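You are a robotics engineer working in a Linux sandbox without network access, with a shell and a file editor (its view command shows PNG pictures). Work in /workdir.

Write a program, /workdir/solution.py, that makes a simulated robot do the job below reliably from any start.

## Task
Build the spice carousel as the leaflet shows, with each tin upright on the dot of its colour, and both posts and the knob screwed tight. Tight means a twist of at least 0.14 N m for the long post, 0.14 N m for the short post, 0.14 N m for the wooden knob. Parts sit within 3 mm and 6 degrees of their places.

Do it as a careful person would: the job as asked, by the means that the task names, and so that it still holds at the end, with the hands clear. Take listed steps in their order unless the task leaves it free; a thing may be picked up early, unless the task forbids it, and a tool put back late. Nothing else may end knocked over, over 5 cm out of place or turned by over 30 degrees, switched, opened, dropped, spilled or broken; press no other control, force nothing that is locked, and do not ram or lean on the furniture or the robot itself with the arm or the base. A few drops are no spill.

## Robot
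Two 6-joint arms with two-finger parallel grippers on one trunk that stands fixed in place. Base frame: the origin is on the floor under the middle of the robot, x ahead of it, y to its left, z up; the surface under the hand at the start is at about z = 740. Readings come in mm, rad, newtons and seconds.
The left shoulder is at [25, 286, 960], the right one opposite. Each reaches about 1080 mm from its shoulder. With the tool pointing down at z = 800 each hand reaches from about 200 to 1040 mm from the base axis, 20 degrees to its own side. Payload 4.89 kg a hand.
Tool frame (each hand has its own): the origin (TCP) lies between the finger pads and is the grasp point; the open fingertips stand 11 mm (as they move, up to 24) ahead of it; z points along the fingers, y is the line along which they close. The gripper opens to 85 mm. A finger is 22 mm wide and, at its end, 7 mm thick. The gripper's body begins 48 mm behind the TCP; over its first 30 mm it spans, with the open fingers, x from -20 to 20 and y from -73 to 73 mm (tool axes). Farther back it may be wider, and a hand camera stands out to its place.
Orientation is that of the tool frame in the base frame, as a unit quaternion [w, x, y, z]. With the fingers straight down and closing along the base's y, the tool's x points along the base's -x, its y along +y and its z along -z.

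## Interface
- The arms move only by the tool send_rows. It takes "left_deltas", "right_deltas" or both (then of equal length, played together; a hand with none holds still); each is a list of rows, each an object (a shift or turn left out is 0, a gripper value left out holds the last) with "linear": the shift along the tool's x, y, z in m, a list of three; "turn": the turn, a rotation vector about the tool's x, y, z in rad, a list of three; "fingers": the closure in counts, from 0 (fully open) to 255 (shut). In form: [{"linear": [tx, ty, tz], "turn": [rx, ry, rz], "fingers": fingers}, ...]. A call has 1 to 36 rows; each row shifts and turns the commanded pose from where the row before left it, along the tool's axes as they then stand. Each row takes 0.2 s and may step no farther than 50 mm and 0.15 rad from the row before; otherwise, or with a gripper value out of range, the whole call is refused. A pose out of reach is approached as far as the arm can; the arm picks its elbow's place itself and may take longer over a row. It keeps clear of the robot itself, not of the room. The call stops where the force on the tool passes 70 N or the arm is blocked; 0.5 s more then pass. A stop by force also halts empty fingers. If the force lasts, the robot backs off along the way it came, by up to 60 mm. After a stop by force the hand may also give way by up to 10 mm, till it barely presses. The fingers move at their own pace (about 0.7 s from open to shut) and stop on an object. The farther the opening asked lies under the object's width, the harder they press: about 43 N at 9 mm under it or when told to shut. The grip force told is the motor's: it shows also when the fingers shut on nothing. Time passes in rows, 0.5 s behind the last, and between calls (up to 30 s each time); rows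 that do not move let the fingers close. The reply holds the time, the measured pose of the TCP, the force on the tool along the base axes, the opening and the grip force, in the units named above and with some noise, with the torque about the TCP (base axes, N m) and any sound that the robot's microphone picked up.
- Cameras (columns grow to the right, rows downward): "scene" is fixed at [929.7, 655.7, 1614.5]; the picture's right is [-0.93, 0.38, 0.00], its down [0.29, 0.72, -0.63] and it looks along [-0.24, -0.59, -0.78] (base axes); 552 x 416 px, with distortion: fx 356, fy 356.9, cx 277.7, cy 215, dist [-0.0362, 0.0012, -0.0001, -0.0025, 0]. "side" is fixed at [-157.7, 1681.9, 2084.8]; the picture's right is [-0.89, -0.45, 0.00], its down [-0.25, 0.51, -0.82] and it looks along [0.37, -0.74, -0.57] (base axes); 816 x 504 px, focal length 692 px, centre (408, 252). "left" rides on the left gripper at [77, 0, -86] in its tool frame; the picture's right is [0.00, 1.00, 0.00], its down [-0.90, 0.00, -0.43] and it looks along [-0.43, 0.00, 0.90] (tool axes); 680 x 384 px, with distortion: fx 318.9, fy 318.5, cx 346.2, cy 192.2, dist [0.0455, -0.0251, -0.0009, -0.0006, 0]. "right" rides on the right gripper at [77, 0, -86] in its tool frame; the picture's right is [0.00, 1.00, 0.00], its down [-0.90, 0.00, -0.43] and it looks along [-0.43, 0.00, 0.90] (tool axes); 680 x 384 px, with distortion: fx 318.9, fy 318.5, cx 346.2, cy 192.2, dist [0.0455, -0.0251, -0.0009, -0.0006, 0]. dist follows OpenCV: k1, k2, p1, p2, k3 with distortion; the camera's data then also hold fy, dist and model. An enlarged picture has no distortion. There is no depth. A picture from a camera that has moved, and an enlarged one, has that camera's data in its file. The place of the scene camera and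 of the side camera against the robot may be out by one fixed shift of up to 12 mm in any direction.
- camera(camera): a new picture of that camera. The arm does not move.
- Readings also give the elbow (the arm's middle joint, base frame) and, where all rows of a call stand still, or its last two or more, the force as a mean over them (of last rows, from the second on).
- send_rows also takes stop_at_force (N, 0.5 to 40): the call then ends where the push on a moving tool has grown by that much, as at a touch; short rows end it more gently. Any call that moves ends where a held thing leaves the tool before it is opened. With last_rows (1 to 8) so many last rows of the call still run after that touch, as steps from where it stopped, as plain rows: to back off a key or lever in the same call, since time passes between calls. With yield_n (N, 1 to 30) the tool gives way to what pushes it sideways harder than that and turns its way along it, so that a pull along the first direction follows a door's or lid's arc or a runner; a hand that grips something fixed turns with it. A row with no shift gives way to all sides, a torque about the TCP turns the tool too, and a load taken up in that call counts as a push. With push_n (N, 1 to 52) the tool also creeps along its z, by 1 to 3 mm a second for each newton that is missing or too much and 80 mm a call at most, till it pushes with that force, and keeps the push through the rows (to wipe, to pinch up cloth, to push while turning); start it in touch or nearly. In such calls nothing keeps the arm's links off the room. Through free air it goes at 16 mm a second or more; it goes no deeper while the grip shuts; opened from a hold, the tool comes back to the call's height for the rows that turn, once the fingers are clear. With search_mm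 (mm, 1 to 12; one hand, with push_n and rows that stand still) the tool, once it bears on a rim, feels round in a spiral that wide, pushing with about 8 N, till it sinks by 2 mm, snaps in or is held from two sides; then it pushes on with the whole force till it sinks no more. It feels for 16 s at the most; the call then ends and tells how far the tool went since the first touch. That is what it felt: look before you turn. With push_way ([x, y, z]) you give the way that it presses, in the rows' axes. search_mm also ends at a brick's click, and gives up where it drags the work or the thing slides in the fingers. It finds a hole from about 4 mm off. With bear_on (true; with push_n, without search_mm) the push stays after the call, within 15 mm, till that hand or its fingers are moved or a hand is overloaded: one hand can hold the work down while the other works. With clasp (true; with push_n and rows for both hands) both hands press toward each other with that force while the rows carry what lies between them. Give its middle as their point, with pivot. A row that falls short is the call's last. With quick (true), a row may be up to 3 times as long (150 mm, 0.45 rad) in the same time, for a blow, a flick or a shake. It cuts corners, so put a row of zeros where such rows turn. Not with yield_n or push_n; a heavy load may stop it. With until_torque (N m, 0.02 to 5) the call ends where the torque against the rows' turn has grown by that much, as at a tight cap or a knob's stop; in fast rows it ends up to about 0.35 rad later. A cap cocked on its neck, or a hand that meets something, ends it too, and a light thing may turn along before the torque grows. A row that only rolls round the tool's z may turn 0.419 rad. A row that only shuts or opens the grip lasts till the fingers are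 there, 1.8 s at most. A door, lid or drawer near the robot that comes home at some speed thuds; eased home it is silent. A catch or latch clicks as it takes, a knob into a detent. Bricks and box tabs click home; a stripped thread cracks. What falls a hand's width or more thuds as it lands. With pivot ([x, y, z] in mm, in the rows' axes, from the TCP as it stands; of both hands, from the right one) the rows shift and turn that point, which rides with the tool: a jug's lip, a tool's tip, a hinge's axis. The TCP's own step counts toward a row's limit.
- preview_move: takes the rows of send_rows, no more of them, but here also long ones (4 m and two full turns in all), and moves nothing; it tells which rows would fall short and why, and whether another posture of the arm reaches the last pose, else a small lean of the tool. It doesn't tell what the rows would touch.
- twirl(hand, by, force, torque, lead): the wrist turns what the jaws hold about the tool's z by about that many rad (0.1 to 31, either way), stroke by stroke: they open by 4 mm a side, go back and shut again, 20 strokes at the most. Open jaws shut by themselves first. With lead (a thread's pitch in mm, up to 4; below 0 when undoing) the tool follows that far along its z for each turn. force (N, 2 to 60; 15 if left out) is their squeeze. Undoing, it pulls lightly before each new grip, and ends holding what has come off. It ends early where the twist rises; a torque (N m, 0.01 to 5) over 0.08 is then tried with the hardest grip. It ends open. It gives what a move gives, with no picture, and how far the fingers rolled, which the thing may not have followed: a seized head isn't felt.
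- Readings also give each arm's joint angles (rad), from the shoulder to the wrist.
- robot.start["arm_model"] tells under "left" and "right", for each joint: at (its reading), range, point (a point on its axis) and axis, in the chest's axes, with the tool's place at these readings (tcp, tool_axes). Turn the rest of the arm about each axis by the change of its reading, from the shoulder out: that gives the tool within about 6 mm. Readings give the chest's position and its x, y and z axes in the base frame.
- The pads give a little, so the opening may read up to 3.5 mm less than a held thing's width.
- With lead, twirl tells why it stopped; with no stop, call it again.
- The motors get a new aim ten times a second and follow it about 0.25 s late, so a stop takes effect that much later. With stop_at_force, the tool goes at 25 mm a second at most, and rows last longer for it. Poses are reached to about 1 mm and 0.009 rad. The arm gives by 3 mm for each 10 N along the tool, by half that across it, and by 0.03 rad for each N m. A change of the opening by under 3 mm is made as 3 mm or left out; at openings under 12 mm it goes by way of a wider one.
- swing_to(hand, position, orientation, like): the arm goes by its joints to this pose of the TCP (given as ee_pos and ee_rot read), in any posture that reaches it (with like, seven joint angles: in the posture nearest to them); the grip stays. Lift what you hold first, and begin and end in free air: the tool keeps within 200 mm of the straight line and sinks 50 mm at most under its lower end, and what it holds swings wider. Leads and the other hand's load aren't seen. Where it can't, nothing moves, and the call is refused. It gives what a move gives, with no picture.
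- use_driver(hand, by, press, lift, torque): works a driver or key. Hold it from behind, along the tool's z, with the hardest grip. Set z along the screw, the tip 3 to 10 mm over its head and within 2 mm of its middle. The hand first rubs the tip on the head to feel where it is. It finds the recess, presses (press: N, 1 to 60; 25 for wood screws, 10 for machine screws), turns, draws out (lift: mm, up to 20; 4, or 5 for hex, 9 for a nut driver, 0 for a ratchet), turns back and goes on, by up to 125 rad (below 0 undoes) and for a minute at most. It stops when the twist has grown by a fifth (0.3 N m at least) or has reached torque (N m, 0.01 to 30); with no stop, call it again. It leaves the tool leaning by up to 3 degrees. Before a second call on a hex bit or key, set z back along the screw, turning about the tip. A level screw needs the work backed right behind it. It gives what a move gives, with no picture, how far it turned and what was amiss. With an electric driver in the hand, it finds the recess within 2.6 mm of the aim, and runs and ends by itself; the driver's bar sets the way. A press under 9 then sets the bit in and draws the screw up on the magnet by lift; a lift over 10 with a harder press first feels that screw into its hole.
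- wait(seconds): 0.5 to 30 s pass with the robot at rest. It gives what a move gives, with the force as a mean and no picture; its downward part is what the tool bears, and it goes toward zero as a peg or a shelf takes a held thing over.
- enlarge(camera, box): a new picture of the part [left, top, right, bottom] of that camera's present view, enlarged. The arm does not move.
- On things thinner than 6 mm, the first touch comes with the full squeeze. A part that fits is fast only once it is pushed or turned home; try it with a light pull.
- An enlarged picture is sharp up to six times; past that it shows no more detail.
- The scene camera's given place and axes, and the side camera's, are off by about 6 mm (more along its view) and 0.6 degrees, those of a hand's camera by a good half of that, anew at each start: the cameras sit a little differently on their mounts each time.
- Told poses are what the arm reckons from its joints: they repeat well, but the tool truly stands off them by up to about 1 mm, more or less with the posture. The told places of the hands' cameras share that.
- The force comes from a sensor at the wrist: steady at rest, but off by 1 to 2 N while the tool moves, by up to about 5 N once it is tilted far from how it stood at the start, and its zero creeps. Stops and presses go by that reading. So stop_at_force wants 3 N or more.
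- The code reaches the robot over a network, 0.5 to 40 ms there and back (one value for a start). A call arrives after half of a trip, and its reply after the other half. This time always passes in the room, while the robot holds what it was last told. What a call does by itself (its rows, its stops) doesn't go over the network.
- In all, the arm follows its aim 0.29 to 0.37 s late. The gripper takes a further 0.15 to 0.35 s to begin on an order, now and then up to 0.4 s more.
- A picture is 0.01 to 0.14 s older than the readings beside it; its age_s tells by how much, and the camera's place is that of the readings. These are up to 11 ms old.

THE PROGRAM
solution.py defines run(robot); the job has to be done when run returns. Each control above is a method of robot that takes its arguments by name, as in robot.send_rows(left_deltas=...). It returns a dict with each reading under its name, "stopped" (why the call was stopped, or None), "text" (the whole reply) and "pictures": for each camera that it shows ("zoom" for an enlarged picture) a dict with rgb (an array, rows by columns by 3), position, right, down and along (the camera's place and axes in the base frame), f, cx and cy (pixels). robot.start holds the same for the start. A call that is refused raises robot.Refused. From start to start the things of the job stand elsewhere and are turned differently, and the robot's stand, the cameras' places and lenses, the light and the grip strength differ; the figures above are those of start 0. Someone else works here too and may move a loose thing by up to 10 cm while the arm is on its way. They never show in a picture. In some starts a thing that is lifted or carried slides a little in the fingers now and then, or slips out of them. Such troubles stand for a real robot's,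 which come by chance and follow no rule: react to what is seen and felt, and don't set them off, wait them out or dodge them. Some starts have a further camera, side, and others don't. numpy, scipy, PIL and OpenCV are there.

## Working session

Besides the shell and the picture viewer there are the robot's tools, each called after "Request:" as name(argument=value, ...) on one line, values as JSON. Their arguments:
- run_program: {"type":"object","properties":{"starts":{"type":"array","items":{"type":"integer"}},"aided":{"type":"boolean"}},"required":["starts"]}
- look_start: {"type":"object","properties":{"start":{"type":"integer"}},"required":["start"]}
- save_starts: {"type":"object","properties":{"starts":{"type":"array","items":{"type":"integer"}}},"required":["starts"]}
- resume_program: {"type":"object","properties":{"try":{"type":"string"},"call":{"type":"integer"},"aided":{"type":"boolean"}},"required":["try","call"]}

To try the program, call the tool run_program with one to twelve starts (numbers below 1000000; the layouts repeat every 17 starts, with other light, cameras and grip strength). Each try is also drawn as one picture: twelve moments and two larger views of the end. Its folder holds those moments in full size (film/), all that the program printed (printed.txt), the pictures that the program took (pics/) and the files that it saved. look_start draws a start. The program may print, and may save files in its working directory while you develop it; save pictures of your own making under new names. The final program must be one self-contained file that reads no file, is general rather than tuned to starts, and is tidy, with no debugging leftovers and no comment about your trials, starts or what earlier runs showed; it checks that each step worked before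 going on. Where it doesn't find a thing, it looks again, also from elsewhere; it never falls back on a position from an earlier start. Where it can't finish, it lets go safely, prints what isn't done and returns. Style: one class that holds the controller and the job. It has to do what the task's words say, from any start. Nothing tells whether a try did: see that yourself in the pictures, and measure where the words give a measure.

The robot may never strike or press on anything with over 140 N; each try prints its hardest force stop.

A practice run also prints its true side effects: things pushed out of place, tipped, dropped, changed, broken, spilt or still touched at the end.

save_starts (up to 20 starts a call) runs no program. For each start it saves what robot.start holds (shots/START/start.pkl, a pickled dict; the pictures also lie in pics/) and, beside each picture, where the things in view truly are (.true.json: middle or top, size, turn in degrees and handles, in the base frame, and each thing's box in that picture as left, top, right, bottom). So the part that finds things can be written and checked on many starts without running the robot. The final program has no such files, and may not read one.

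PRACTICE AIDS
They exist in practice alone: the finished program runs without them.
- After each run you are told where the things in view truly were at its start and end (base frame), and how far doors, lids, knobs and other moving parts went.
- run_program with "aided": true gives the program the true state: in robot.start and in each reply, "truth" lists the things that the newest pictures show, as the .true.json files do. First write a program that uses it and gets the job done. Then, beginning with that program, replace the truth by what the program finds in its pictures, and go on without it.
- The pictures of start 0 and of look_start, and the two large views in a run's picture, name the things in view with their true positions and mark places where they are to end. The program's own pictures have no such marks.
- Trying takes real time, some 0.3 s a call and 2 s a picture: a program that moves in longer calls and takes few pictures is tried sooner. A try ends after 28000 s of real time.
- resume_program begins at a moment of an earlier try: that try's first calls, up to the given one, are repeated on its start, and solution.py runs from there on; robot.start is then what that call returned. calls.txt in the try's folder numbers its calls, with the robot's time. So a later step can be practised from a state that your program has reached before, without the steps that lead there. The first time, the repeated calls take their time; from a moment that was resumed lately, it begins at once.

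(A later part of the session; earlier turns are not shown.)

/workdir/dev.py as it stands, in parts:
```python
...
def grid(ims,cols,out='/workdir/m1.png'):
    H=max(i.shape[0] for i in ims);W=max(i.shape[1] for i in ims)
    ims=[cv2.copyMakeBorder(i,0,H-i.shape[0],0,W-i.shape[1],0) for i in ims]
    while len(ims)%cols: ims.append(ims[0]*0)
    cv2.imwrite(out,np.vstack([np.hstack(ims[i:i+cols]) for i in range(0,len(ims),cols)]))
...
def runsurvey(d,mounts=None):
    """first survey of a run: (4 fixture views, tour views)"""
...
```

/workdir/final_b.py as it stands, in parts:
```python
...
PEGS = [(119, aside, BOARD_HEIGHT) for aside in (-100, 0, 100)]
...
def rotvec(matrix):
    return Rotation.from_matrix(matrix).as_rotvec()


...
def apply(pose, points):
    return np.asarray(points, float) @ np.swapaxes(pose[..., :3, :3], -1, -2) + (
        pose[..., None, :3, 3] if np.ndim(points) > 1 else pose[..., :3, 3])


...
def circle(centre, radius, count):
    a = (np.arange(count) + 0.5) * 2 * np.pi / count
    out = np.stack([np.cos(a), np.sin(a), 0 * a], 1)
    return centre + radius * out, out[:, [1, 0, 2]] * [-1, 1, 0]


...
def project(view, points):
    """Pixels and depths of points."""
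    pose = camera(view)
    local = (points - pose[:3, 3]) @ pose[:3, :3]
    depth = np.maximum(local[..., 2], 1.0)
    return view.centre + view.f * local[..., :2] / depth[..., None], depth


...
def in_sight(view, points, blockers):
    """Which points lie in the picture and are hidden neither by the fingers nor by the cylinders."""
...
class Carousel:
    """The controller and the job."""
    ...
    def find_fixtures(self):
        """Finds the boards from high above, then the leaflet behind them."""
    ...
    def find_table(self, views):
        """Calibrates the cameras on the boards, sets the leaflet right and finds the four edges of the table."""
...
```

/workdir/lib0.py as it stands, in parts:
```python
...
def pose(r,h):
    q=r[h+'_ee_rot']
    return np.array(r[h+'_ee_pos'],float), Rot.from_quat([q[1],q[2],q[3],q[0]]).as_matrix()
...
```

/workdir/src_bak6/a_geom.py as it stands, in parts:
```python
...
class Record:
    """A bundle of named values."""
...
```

Request:
run_program(starts=[203,204,205,206,207,208])

```text
start 203: the program ran to its end; ended at 2486 s after 1125 calls; force stops 0; side effects: none; picture: runs/040_start203/film.png
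truly, at the start (base frame, mm): carousel foot middle [595.0, 50.0, 775.0], turned 52.0 degrees; bearing ring middle [788.0, 45.0, 746.0], turned 97.0 degrees; red spice tin middle [378.0, -274.0, 775.0], turned -149.0 degrees; yellow spice tin middle [531.0, -116.0, 784.0], turned 92.0 degrees; green spice tin middle [706.0, -119.0, 784.0], turned -90.0 degrees; blue spice tin middle [346.0, -162.0, 775.0], turned 39.0 degrees; orange spice tin middle [551.0, -448.0, 762.0], turned 177.0 degrees; purple spice tin middle [706.0, -193.0, 784.0], turned -90.0 degrees; white spice tin middle [806.0, -439.0, 762.0], turned -176.0 degrees; large carrier middle [819.0, 452.0, 762.0], turned -167.0 degrees; bearing ring middle [614.0, 485.0, 755.0], turned 170.0 degrees; pink spice tin middle [632.0, -267.0, 784.0], turned -90.0 degrees; teal spice tin middle [632.0, -119.0, 784.0], turned -90.0 degrees; brown spice tin middle [558.0, -292.0, 784.0], turned 13.0 degrees; grey spice tin middle [632.0, -193.0, 784.0], turned -90.0 degrees; beige spice tin middle [628.0, -438.0, 762.0], turned 178.0 degrees
truly, at the end (base frame, mm): carousel foot middle [595.0, 50.0, 775.0], turned 52.0 degrees; bearing ring middle [595.0, 50.0, 764.0], turned 87.0 degrees; red spice tin middle [637.0, 113.0, 809.0], turned -159.0 degrees; yellow spice tin middle [573.0, 123.0, 809.0], turned 137.0 degrees; green spice tin middle [524.0, 78.0, 809.0], turned 8.0 degrees; blue spice tin middle [531.0, 12.0, 809.0], turned 11.0 degrees; orange spice tin middle [585.0, -24.0, 809.0], turned -2.0 degrees; purple spice tin middle [646.0, -3.0, 809.0], turned -46.0 degrees; white spice tin middle [669.0, 57.0, 809.0], turned 107.0 degrees; large carrier middle [595.0, 50.0, 783.0], turned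 146.0 degrees; bearing ring middle [595.0, 50.0, 886.0], turned 125.0 degrees; pink spice tin middle [547.0, 75.0, 931.0], turned -117.0 degrees; teal spice tin middle [556.0, 13.0, 931.0], turned -55.0 degrees; brown spice tin middle [619.0, 2.0, 931.0], turned 102.0 degrees; grey spice tin middle [650.0, 58.0, 931.0], turned -159.0 degrees; beige spice tin middle [604.0, 103.0, 931.0], turned -117.0 degrees
The long post is tight at 0.21 N m.
Setback with the short post: the short post has been moved.
The short post is tight at 0.21 N m.
The knob is tight at 0.21 N m.
The carousel is built, and both posts and the knob are tight.

start 204: the program ran to its end; ended at 2487 s after 1134 calls; force stops 0; side effects: none; picture: runs/040_start204/film.png
truly, at the start (base frame, mm): carousel foot middle [690.0, 4.0, 775.0], turned -131.0 degrees; bearing ring middle [870.0, 39.0, 746.0], turned -153.0 degrees; red spice tin middle [549.0, -250.0, 775.0], turned 27.0 degrees; yellow spice tin middle [658.0, -169.0, 784.0], turned -90.0 degrees; green spice tin middle [796.0, -167.0, 784.0], turned 110.0 degrees; blue spice tin middle [555.0, -354.0, 775.0], turned 165.0 degrees; orange spice tin middle [874.0, -240.0, 784.0], turned 128.0 degrees; purple spice tin middle [816.0, -330.0, 784.0], turned 7.0 degrees; white spice tin middle [657.0, -456.0, 779.0], turned -56.0 degrees; large carrier middle [924.0, 365.0, 762.0], turned -86.0 degrees; bearing ring middle [554.0, 415.0, 746.0], turned 172.0 degrees; pink spice tin middle [732.0, -317.0, 784.0], turned -90.0 degrees; teal spice tin middle [732.0, -169.0, 784.0], turned -90.0 degrees; brown spice tin middle [644.0, -275.0, 784.0], turned 91.0 degrees; grey spice tin middle [732.0, -243.0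, 784.0], turned -90.0 degrees; beige spice tin middle [751.0, -414.0, 784.0], turned 129.0 degrees
truly, at the end (base frame, mm): carousel foot middle [690.0, 5.0, 775.0], turned -132.0 degrees; bearing ring middle [690.0, 5.0, 764.0], turned -162.0 degrees; red spice tin middle [626.0, 43.0, 809.0], turned 63.0 degrees; yellow spice tin middle [622.0, -22.0, 809.0], turned -135.0 degrees; green spice tin middle [669.0, -67.0, 809.0], turned 128.0 degrees; blue spice tin middle [732.0, -57.0, 809.0], turned -106.0 degrees; orange spice tin middle [764.0, -1.0, 809.0], turned -93.0 degrees; purple spice tin middle [742.0, 60.0, 809.0], turned 18.0 degrees; white spice tin middle [679.0, 80.0, 809.0], turned 87.0 degrees; large carrier middle [690.0, 5.0, 783.0], turned -120.0 degrees; bearing ring middle [690.0, 5.0, 886.0], turned 138.0 degrees; pink spice tin middle [639.0, 23.0, 931.0], turned -104.0 degrees; teal spice tin middle [656.0, -38.0, 931.0], turned -72.0 degrees; brown spice tin middle [720.0, -40.0, 931.0], turned -170.0 degrees; grey spice tin middle [744.0, 20.0, 931.0], turned -151.0 degrees; beige spice tin middle [693.0, 60.0, 931.0], turned -151.0 degrees
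The long post is tight at 0.21 N m.
Setback with the orange tin: the right hand did not arrive: stopped in row 7 (right hand): the held thing left the tool; the commanded pose is now the measured one.
The short post is tight at 0.21 N m.
The knob is tight at 0.21 N m.
The carousel is built, and both posts and the knob are tight.

start 205: the program ran to its end; ended at 2613 s after 1291 calls; force stops 0; side effects: none; picture: runs/040_start205/film.png
truly, at the start (base frame, mm): carousel foot middle [769.0, 199.0, 775.0], turned -152.0 degrees; bearing ring middle [797.0, 389.0, 755.0], turned 85.0 degrees; red spice tin middle [495.0, -97.0, 775.0], turned -46.0 degrees; yellow spice tin middle [608.0, 31.0, 784.0], turned -90.0 degrees; green spice tin middle [756.0, 31.0, 784.0], turned -90.0 degrees; blue spice tin middle [470.0, -189.0, 775.0], turned 176.0 degrees; orange spice tin middle [756.0, -117.0, 784.0], turned -90.0 degrees; purple spice tin middle [756.0, -43.0, 784.0], turned -90.0 degrees; white spice tin middle [684.0, -290.0, 762.0], turned -175.0 degrees; large carrier middle [786.0, 578.0, 762.0], turned -90.0 degrees; bearing ring middle [507.0, 534.0, 746.0], turned -169.0 degrees; pink spice tin middle [682.0, -117.0, 784.0], turned -90.0 degrees; teal spice tin middle [689.0, 43.0, 784.0], turned 100.0 degrees; brown spice tin middle [500.0, -15.0, 775.0], turned 24.0 degrees; grey spice tin middle [682.0, -43.0, 784.0], turned -90.0 degrees; beige spice tin middle [756.0, -191.0, 784.0], turned -90.0 degrees
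truly, at the end (base frame, mm): carousel foot middle [769.0, 199.0, 775.0], turned -152.0 degrees; bearing ring middle [769.0, 199.0, 764.0], turned 66.0 degrees; red spice tin middle [705.0, 238.0, 809.0], turned -101.0 degrees; yellow spice tin middle [699.0, 173.0, 809.0], turned -81.0 degrees; green spice tin middle [744.0, 128.0, 809.0], turned -45.0 degrees; blue spice tin middle [810.0, 134.0, 809.0], turned 124.0 degrees; orange spice tin middle [845.0, 190.0, 809.0], turned -91.0 degrees; purple spice tin middle [823.0, 253.0, 809.0], turned -46.0 degrees; white spice tin middle [762.0, 274.0, 809.0], turned -29.0 degrees; large carrier middle [769.0, 199.0, 783.0], turned -122.0 degrees; bearing ring middle [769.0, 199.0, 886.0], turned 148.0 degrees; pink spice tin middle [716.0, 212.0, 931.0], turned -75.0 degrees; teal spice tin middle [741.0, 153.0, 931.0], turned 132.0 degrees; brown spice tin middle [806.0, 158.0, 931.0], turned -5.0 degrees; grey spice tin middle [820.0, 221.0, 931.0], turned -36.0 degrees; beige spice tin middle [764.0, 253.0, 931.0], turned -116.0 degrees
The long post is tight at 0.20 N m.
Setback with the small carrier: the small carrier has slipped out of the fingers.
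Setback with the small carrier: the small carrier has slipped out of the fingers.
The short post is tight at 0.21 N m.
The knob is tight at 0.28 N m.
The carousel is built, and both posts and the knob are tight.

start 206: the program ran to its end; ended at 2713 s after 1261 calls; force stops 0; side effects: none; picture: runs/040_start206/film.png
truly, at the start (base frame, mm): carousel foot middle [756.0, 120.0, 775.0], turned -105.0 degrees; bearing ring middle [874.0, 282.0, 755.0], turned 176.0 degrees; red spice tin middle [692.0, -270.0, 784.0], turned 16.0 degrees; yellow spice tin middle [708.0, -69.0, 784.0], turned -90.0 degrees; green spice tin middle [856.0, -69.0, 784.0], turned -90.0 degrees; blue spice tin middle [589.0, -135.0, 775.0], turned 24.0 degrees; orange spice tin middle [856.0, -217.0, 784.0], turned -90.0 degrees; purple spice tin middle [856.0, -143.0, 784.0], turned -90.0 degrees; white spice tin middle [751.0, -395.0, 762.0], turned -3.0 degrees; large carrier middle [965.0, 471.0, 762.0], turned 169.0 degrees; bearing ring middle [633.0, 536.0, 752.0], turned -158.0 degrees; pink spice tin middle [782.0, -217.0, 784.0], turned -90.0 degrees; teal spice tin middle [782.0, -69.0, 784.0], turned -90.0 degrees; brown spice tin middle [550.0, -283.0, 775.0], turned 56.0 degrees; grey spice tin middle [782.0, -143.0, 784.0], turned -90.0 degrees; beige spice tin middle [875.0, -300.0, 784.0], turned 141.0 degrees
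truly, at the end (base frame, mm): carousel foot middle [756.0, 120.0, 775.0], turned -105.0 degrees; bearing ring middle [756.0, 119.0, 764.0], turned 166.0 degrees; red spice tin middle [795.0, 185.0, 809.0], turned 6.0 degrees; yellow spice tin middle [730.0, 191.0, 809.0], turned 8.0 degrees; green spice tin middle [685.0, 142.0, 809.0], turned -163.0 degrees; blue spice tin middle [694.0, 78.0, 809.0], turned -6.0 degrees; orange spice tin middle [750.0, 46.0, 809.0], turned -50.0 degrees; purple spice tin middle [810.0, 69.0, 809.0], turned -37.0 degrees; white spice tin middle [831.0, 129.0, 809.0], turned 135.0 degrees; large carrier middle [756.0, 120.0, 783.0], turned 149.0 degrees; bearing ring middle [756.0, 120.0, 886.0], turned -177.0 degrees; pink spice tin middle [704.0, 138.0, 931.0], turned -118.0 degrees; teal spice tin middle [723.0, 76.0, 931.0], turned -81.0 degrees; brown spice tin middle [786.0, 73.0, 931.0], turned 19.0 degrees; grey spice tin middle [808.0, 135.0, 931.0], turned -62.0 degrees; beige spice tin middle [757.0, 176.0, 931.0], turned -148.0 degrees
The long post is tight at 0.21 N m.
Setback with the orange tin: the orange tin is not where it was seen.
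The short post is tight at 0.21 N m.
The knob is tight at 0.21 N m.
The carousel is built, and both posts and the knob are tight.

start 207: the program ran to its end; ended at 2569 s after 1144 calls; force stops 0; side effects: none; picture: runs/040_start207/film.png
truly, at the start (base frame, mm): carousel foot middle [598.0, 168.0, 775.0], turned 125.0 degrees; bearing ring middle [776.0, 206.0, 746.0], turned -58.0 degrees; red spice tin middle [445.0, -54.0, 775.0], turned -107.0 degrees; yellow spice tin middle [558.0, -19.0, 784.0], turned -90.0 degrees; green spice tin middle [706.0, -19.0, 784.0], turned -90.0 degrees; blue spice tin middle [470.0, -233.0, 775.0], turned 167.0 degrees; orange spice tin middle [716.0, -104.0, 784.0], turned -67.0 degrees; purple spice tin middle [881.0, -202.0, 762.0], turned 94.0 degrees; white spice tin middle [620.0, -274.0, 784.0], turned 6.0 degrees; large carrier middle [736.0, 528.0, 762.0], turned -90.0 degrees; bearing ring middle [346.0, 455.0, 746.0], turned -138.0 degrees; pink spice tin middle [632.0, -167.0, 784.0], turned -90.0 degrees; teal spice tin middle [632.0, -19.0, 784.0], turned -90.0 degrees; brown spice tin middle [535.0, -340.0, 762.0], turned 176.0 degrees; grey spice tin middle [645.0, -91.0, 784.0], turned 83.0 degrees; beige spice tin middle [725.0, -336.0, 762.0], turned -178.0 degrees
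truly, at the end (base frame, mm): carousel foot middle [598.0, 168.0, 775.0], turned 124.0 degrees; bearing ring middle [598.0, 168.0, 764.0], turned -57.0 degrees; red spice tin middle [535.0, 209.0, 809.0], turned -62.0 degrees; yellow spice tin middle [527.0, 144.0, 809.0], turned -136.0 degrees; green spice tin middle [573.0, 98.0, 809.0], turned -81.0 degrees; blue spice tin middle [638.0, 105.0, 809.0], turned -124.0 degrees; orange spice tin middle [673.0, 160.0, 809.0], turned -75.0 degrees; purple spice tin middle [651.0, 221.0, 809.0], turned 125.0 degrees; white spice tin middle [589.0, 242.0, 809.0], turned 11.0 degrees; large carrier middle [598.0, 168.0, 783.0], turned -122.0 degrees; bearing ring middle [598.0, 168.0, 886.0], turned 176.0 degrees; pink spice tin middle [570.0, 122.0, 931.0], turned -36.0 degrees; teal spice tin middle [634.0, 128.0, 931.0], turned -9.0 degrees; brown spice tin middle [649.0, 191.0, 931.0], turned -143.0 degrees; grey spice tin middle [592.0, 223.0, 931.0], turned 93.0 degrees; beige spice tin middle [545.0, 180.0, 931.0], turned 2.0 degrees
The long post is tight at 0.20 N m.
The short post is tight at 0.20 N m.
The knob is tight at 0.22 N m.
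The carousel is built, and both posts and the knob are tight.

start 208: the program ran to its end; ended at 3210 s after 1471 calls; force stops 0; side effects: none; picture: runs/040_start208/film.png
truly, at the start (base frame, mm): carousel foot middle [627.0, 160.0, 775.0], turned -53.0 degrees; bearing ring middle [710.0, 361.0, 755.0], turned 180.0 degrees; red spice tin middle [303.0, -190.0, 775.0], turned 166.0 degrees; yellow spice tin middle [508.0, -19.0, 784.0], turned -90.0 degrees; green spice tin middle [656.0, -19.0, 784.0], turned -90.0 degrees; blue spice tin middle [500.0, -107.0, 784.0], turned -133.0 degrees; orange spice tin middle [585.0, -247.0, 784.0], turned -177.0 degrees; purple spice tin middle [726.0, -207.0, 784.0], turned -35.0 degrees; white spice tin middle [765.0, -275.0, 784.0], turned 91.0 degrees; large carrier middle [686.0, 528.0, 762.0], turned -90.0 degrees; bearing ring middle [331.0, 367.0, 746.0], turned -70.0 degrees; pink spice tin middle [582.0, -167.0, 784.0], turned -90.0 degrees; teal spice tin middle [582.0, -19.0, 784.0], turned -90.0 degrees; brown spice tin middle [508.0, -180.0, 784.0], turned 165.0 degrees; grey spice tin middle [831.0, -95.0, 762.0], turned 90.0 degrees; beige spice tin middle [656.0, -241.0, 784.0], turned -90.0 degrees
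truly, at the end (base frame, mm): carousel foot middle [627.0, 160.0, 775.0], turned -54.0 degrees; bearing ring middle [628.0, 160.0, 764.0], turned 160.0 degrees; red spice tin middle [563.0, 201.0, 809.0], turned -122.0 degrees; yellow spice tin middle [558.0, 135.0, 809.0], turned -136.0 degrees; green spice tin middle [604.0, 90.0, 809.0], turned -91.0 degrees; blue spice tin middle [667.0, 98.0, 809.0], turned -111.0 degrees; orange spice tin middle [702.0, 152.0, 809.0], turned 92.0 degrees; purple spice tin middle [680.0, 215.0, 809.0], turned -53.0 degrees; white spice tin middle [619.0, 236.0, 809.0], turned 164.0 degrees; large carrier middle [627.0, 161.0, 783.0], turned -122.0 degrees; bearing ring middle [628.0, 161.0, 886.0], turned -100.0 degrees; pink spice tin middle [575.0, 172.0, 931.0], turned -72.0 degrees; teal spice tin middle [599.0, 114.0, 931.0], turned -28.0 degrees; brown spice tin middle [665.0, 119.0, 931.0], turned 119.0 degrees; grey spice tin middle [678.0, 182.0, 931.0], turned -106.0 degrees; beige spice tin middle [624.0, 216.0, 931.0], turned 35.0 degrees
The long post is tight at 0.20 N m.
Setback with the short post: the fingers met something at the short post.
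Setback with the short post: the fingers met something at the short post.
Setback with the short post: the fingers met something at the short post.
The short post is tight at 0.20 N m.
Setback with the grey tin: the grey tin has slipped out of the fingers.
The knob is tight at 0.21 N m.
The carousel is built, and both posts and the knob are tight.
```

```bash
cd /workdir; cat t33.py | head -20; python - <<'EOF'
import re
for s in (205,208):
    L=[l.split() for l in open('runs/040_start%d/calls.txt'%s)]
    print(s,len(L),L[0],[ (l[0],l[1]) for l in L if l[-1]=='twirl' or 'twirl' in l])
EOF
ls runs/040_start208 runs/040_start208/film
```

```text
import sys,glob,cv2,numpy as np,os
d,a,b=sys.argv[1],int(sys.argv[2]),int(sys.argv[3]); cols=int(sys.argv[4]) if len(sys.argv)>4 else 5
ims=[]
for f in sorted(glob.glob(d+'/pics/*_zoom.png'),key=lambda f:int(os.path.basename(f).split('_')[0])):
    k=int(os.path.basename(f).split('_')[0])
    if a<=k<=b:
        w=1600//cols; im=cv2.resize(cv2.imread(f),(w,w*384//680),interpolation=cv2.INTER_AREA)[::-1,::-1].copy(); cv2.putText(im,str(k),(4,16),0,.6,(0,255,255),2); ims.append(im)
while len(ims)%cols: ims.append(ims[0]*0)
cv2.imwrite('m1.png',np.vstack([np.hstack(ims[i:i+cols]) for i in range(0,len(ims),cols)]))
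205 1291 ['1', '0.1', 's', 'preview_move'] [('184', '373.4'), ('185', '393.4'), ('851', '1698.8'), ('852', '1719.0'), ('1173', '2331.6'), ('1174', '2391.2'), ('1175', '2440.7')]
208 1471 ['1', '0.1', 's', 'preview_move'] [('185', '382.6'), ('186', '418.0'), ('907', '1930.5'), ('908', '1951.4'), ('1391', '2959.9'), ('1392', '3019.9'), ('1393', '3083.4')]
runs/040_start208:
calls.txt
film
film.png
pics
printed.txt
solution.py

runs/040_start208/film:
00_0s.png
01_53s.png
02_157s.png
03_251s.png
04_465s.png
05_712s.png
06_1085s.png
07_1337s.png
08_1647s.png
09_2036s.png
10_2636s.png
11_3210s.png
```

View /workdir/runs/040_start208/film.png

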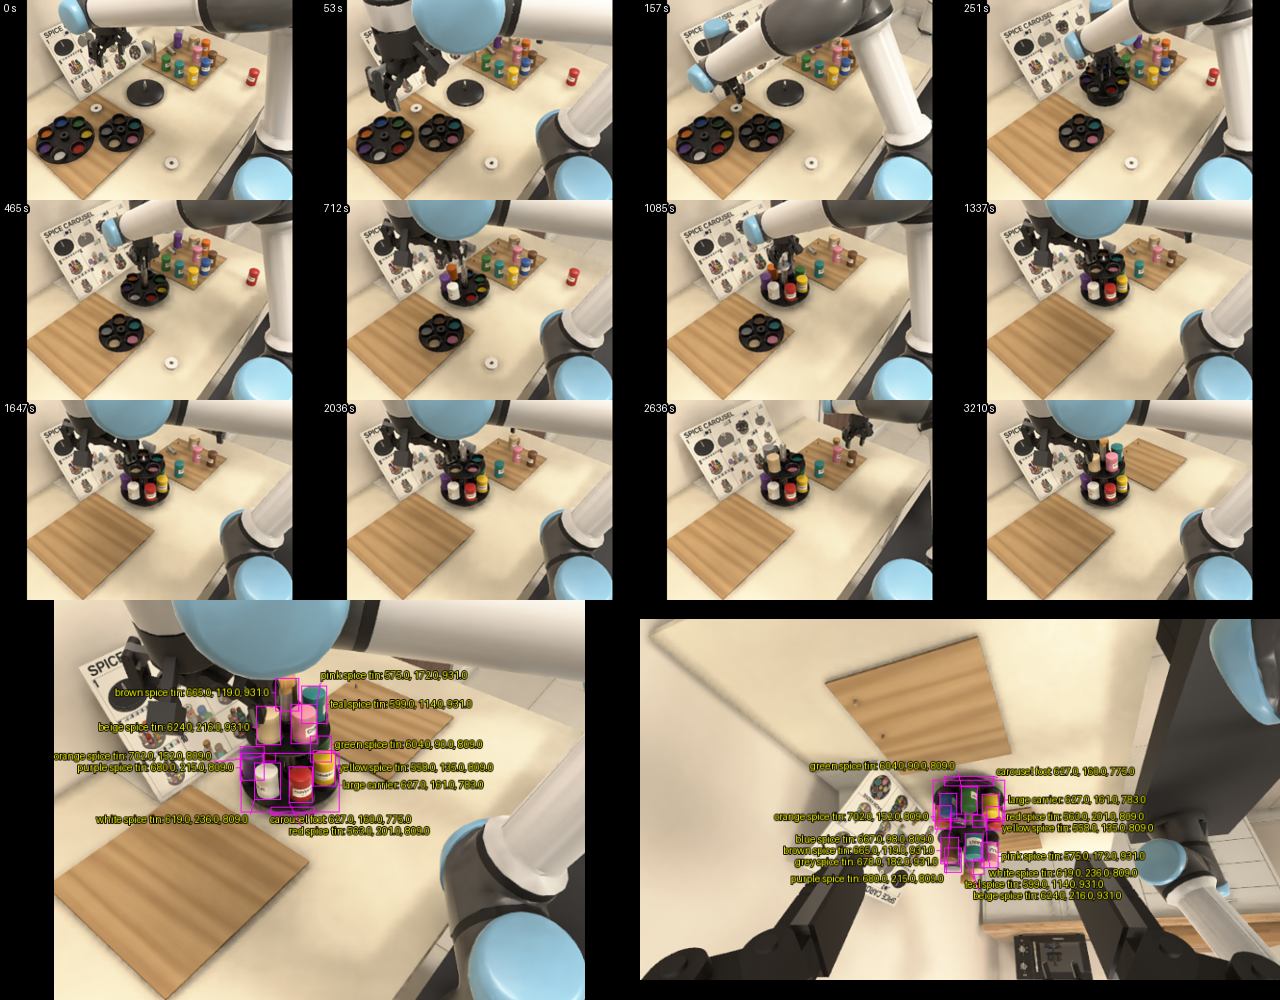

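```bash
cd /workdir && cat > t49.py <<'EOF'
"""t49.py run t0 t1 [cols]: enlarged pictures between two robot times"""
import sys,glob,cv2,numpy as np,os,json
d='runs/'+sys.argv[1]; a,b=map(float,sys.argv[2:4]); cols=int(sys.argv[4]) if len(sys.argv)>4 else 5
calls=[l.split() for l in open(d+'/calls.txt')]; en=[c for c in calls if c[-1]=='enlarge']
fs=sorted(glob.glob(d+'/pics/*_zoom.png'),key=lambda f:int(os.path.basename(f).split('_')[0])); ims=[]
for c,f in zip(en,fs):
    if a<=float(c[1])<=b and json.load(open(f[:-3]+'json'))['f']>400:
        w=1500//cols; im=cv2.resize(cv2.imread(f),(w,w*384//680),interpolation=cv2.INTER_AREA); cv2.putText(im,c[0]+' '+c[1][:-2],(4,16),0,.55,(0,255,255),2); ims.append(im)
print(len(ims)); ims=ims[:cols*5]
while len(ims)%cols: ims.append(ims[0]*0)
cv2.imwrite('m1.png',np.vstack([np.hstack(ims[i:i+cols]) for i in range(0,len(ims),cols)]))
EOF
python t49.py 040_start208 1330 1930 5
```

```text
16
```

View /workdir/m1.png

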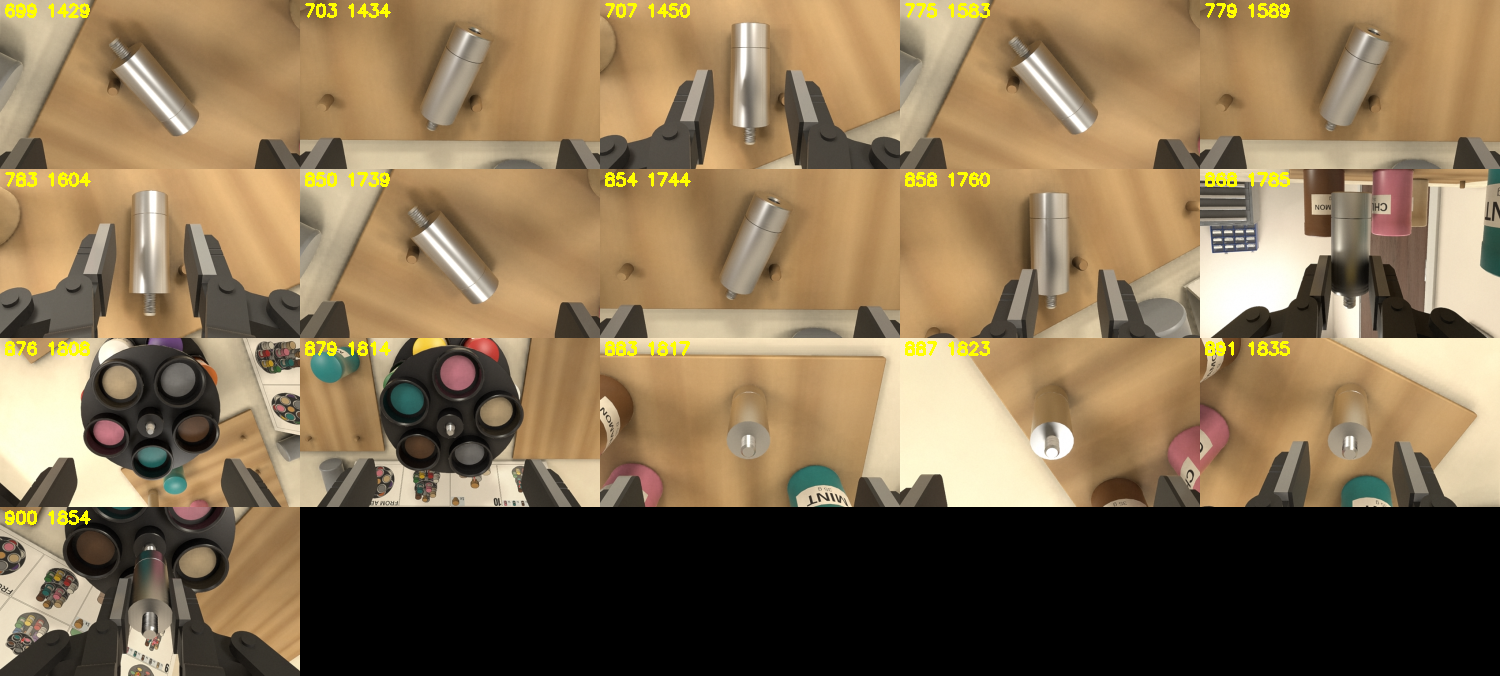

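```bash
cd /workdir && export OMP_NUM_THREADS=1 OPENBLAS_NUM_THREADS=1 && cat t27.py; sed -n '/^def runsurvey/,/^def offline/p' dev.py
```

```text
from dev import *
import sys,time,resource
def rss(): return resource.getrusage(resource.RUSAGE_SELF).ru_maxrss//1024
d='runs/'+sys.argv[1]
START=pickle.load(open('shots/0/start.pkl','rb'))
c=Carousel(Record(start=START)); n=loadnote(sorted(glob.glob(d+'/n*.pkl'))[0])
print('base',rss()); a,vs=runsurvey(d,c.mounts); print('views',rss())
c.fixtures=n.fixtures[:3]; c.tour=lambda:vs; c.park=lambda h:None; c.find_fingers=lambda v:None; t=time.time()
c.note=lambda w,**k:print(k['kind'],rss(),'%.0fs'%(time.time()-t),*['%s %.2f'%(p.name[:5],p.score) for p in k['found']])
c.survey()
def runsurvey(d,mounts=None):
    """first survey of a run: (4 fixture views, tour views)"""
    mounts=mounts or {h:np.zeros(6) for h in HANDS}
    fs=sorted(glob.glob(d+'/pics/*_zoom.json')); out=[]
    for f in fs:
        j=json.load(open(f))
        if j['f']>400: break
        out.append(f[:-5])
        if len(out)==22: break
    vs=[loadview(f) for f in out]
    ys=np.array([v.tool[1,3] for v in vs[4:]]); mid=ys.mean()
    k=min(range(7,12),key=lambda k:np.sum(ys[:k]>mid)+np.sum(ys[k:]<mid)+0.1*abs(k-9))
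    for v,h in zip(vs,['right','left','left','right']+['right']*k+['left']*20): v.mount=mounts[h]
    return vs[:4],vs[4:]
def offline(state,hand=None,tool=None,width=85.):
```

```bash
cd /workdir && export OMP_NUM_THREADS=1 OPENBLAS_NUM_THREADS=1 && cat > t50.py <<'EOF'
from dev import *
import sys
ims=[]
for run in sys.argv[1:]:
    d='runs/'+run; START=pickle.load(open('shots/0/start.pkl','rb')); c=Carousel(Record(start=START)); a,vs=runsurvey(d,c.mounts)
    q=[[v] for v in a]; c.look=lambda *x:q.pop(0); c.find_fixtures(); c.find_table(vs)
    b=[f for f in c.fixtures if f.kind=='tin board'][0]; print(run,b.pose[:3,3],np.degrees(rotvec(b.pose[:3,:3])))
    for p in apply(b.pose,PEGS):
        cs=sorted([(project(v,p)[1],i) for i,v in enumerate(vs) if in_sight(v,p[None],()).all()])[:2]
        for z,i in cs:
            v=vs[i]; u=project(v,p)[0]; s=110/(30*v.f/z); M=np.array([[s,0,120-u[0]*s],[0,s,120-u[1]*s]])
            im=cv2.warpAffine(v.rgb[...,::-1],M,(240,240),flags=cv2.INTER_CUBIC)
            for w in np.vstack([circle(p,3.5,8)[0],circle(p+13*Z,3.5,8)[0]]): cv2.circle(im,tuple(int(x) for x in M@[*project(v,w)[0],1]),1,(0,255,0),-1)
            ims.append(im)
grid(ims,6)
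EOF
python t50.py 040_start208 040_start204 040_start206
```

```text
040_start208 [ 622.26 -131.01  740.01] [-0.   -0.    0.13]
040_start204 [ 774.96 -282.18  740.02] [-0.   -0.    0.34]
040_start206 [ 823.39 -178.54  740.02] [-0.   -0.    0.15]
```

View /workdir/m1.png

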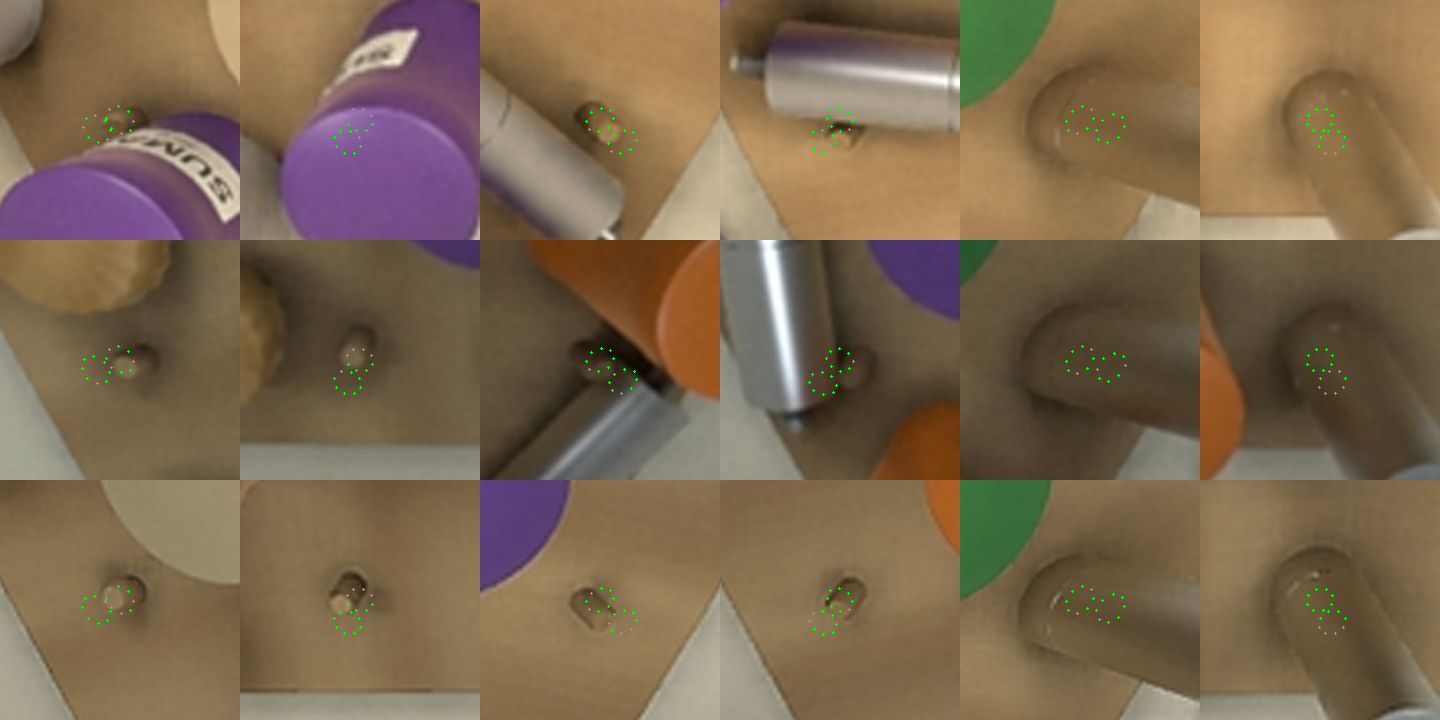

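```bash
cd /workdir && ls && cmp solution.py final_b.py && echo same && wc -l solution.py && grep -n "PEGS" -r src | head
```

```text
_all.py
alltruth.txt
build.py
c_detect_old.txt
chk.py
crops.py
dev.py
devruns
dims.py
dump.py
e1.py
e2.py
e3.py
e4.py
e5.py
ed.py
final_a.py
final_b.py
lib0.py
lint.py
m1.png
m2.png
m_beige.png
m_grey.png
m_red.png
mont.py
offs.py
pics
runs
shots
solution.py
src
src_bak10
src_bak6
src_bak7
src_bak8
src_bak9
start0
summ.sh
sv
t1.py
t10.py
t11.py
t12.py
t13.py
t14.py
t15.py
t16.py
t17.py
t18.py
t19.py
t2.py
t20.py
t21.py
t22.py
t23.py
t24.py
t25.py
t26.py
t27.py
t28.py
t29.py
t3.py
t30.py
t31.py
t32.py
t33.py
t34.py
t35.py
t36.py
t37.py
t38.py
t39.py
t4.py
t40.py
t41.py
t42.py
t43.py
t44.py
t45.py
t46.py
t47.py
t48.py
t49.py
t5.py
t50.py
t6.py
t7.py
t8.py
t9.py
same
1910 solution.py
src/a_geom.py:81:PEGS = [(119, aside, BOARD_HEIGHT) for aside in (-100, 0, 100)]
src/d_arm.py:112:            rows = np.vstack([rows] + [[*at, *Z, 13, 3.5] for at in apply(fixture.pose, PEGS)])
```

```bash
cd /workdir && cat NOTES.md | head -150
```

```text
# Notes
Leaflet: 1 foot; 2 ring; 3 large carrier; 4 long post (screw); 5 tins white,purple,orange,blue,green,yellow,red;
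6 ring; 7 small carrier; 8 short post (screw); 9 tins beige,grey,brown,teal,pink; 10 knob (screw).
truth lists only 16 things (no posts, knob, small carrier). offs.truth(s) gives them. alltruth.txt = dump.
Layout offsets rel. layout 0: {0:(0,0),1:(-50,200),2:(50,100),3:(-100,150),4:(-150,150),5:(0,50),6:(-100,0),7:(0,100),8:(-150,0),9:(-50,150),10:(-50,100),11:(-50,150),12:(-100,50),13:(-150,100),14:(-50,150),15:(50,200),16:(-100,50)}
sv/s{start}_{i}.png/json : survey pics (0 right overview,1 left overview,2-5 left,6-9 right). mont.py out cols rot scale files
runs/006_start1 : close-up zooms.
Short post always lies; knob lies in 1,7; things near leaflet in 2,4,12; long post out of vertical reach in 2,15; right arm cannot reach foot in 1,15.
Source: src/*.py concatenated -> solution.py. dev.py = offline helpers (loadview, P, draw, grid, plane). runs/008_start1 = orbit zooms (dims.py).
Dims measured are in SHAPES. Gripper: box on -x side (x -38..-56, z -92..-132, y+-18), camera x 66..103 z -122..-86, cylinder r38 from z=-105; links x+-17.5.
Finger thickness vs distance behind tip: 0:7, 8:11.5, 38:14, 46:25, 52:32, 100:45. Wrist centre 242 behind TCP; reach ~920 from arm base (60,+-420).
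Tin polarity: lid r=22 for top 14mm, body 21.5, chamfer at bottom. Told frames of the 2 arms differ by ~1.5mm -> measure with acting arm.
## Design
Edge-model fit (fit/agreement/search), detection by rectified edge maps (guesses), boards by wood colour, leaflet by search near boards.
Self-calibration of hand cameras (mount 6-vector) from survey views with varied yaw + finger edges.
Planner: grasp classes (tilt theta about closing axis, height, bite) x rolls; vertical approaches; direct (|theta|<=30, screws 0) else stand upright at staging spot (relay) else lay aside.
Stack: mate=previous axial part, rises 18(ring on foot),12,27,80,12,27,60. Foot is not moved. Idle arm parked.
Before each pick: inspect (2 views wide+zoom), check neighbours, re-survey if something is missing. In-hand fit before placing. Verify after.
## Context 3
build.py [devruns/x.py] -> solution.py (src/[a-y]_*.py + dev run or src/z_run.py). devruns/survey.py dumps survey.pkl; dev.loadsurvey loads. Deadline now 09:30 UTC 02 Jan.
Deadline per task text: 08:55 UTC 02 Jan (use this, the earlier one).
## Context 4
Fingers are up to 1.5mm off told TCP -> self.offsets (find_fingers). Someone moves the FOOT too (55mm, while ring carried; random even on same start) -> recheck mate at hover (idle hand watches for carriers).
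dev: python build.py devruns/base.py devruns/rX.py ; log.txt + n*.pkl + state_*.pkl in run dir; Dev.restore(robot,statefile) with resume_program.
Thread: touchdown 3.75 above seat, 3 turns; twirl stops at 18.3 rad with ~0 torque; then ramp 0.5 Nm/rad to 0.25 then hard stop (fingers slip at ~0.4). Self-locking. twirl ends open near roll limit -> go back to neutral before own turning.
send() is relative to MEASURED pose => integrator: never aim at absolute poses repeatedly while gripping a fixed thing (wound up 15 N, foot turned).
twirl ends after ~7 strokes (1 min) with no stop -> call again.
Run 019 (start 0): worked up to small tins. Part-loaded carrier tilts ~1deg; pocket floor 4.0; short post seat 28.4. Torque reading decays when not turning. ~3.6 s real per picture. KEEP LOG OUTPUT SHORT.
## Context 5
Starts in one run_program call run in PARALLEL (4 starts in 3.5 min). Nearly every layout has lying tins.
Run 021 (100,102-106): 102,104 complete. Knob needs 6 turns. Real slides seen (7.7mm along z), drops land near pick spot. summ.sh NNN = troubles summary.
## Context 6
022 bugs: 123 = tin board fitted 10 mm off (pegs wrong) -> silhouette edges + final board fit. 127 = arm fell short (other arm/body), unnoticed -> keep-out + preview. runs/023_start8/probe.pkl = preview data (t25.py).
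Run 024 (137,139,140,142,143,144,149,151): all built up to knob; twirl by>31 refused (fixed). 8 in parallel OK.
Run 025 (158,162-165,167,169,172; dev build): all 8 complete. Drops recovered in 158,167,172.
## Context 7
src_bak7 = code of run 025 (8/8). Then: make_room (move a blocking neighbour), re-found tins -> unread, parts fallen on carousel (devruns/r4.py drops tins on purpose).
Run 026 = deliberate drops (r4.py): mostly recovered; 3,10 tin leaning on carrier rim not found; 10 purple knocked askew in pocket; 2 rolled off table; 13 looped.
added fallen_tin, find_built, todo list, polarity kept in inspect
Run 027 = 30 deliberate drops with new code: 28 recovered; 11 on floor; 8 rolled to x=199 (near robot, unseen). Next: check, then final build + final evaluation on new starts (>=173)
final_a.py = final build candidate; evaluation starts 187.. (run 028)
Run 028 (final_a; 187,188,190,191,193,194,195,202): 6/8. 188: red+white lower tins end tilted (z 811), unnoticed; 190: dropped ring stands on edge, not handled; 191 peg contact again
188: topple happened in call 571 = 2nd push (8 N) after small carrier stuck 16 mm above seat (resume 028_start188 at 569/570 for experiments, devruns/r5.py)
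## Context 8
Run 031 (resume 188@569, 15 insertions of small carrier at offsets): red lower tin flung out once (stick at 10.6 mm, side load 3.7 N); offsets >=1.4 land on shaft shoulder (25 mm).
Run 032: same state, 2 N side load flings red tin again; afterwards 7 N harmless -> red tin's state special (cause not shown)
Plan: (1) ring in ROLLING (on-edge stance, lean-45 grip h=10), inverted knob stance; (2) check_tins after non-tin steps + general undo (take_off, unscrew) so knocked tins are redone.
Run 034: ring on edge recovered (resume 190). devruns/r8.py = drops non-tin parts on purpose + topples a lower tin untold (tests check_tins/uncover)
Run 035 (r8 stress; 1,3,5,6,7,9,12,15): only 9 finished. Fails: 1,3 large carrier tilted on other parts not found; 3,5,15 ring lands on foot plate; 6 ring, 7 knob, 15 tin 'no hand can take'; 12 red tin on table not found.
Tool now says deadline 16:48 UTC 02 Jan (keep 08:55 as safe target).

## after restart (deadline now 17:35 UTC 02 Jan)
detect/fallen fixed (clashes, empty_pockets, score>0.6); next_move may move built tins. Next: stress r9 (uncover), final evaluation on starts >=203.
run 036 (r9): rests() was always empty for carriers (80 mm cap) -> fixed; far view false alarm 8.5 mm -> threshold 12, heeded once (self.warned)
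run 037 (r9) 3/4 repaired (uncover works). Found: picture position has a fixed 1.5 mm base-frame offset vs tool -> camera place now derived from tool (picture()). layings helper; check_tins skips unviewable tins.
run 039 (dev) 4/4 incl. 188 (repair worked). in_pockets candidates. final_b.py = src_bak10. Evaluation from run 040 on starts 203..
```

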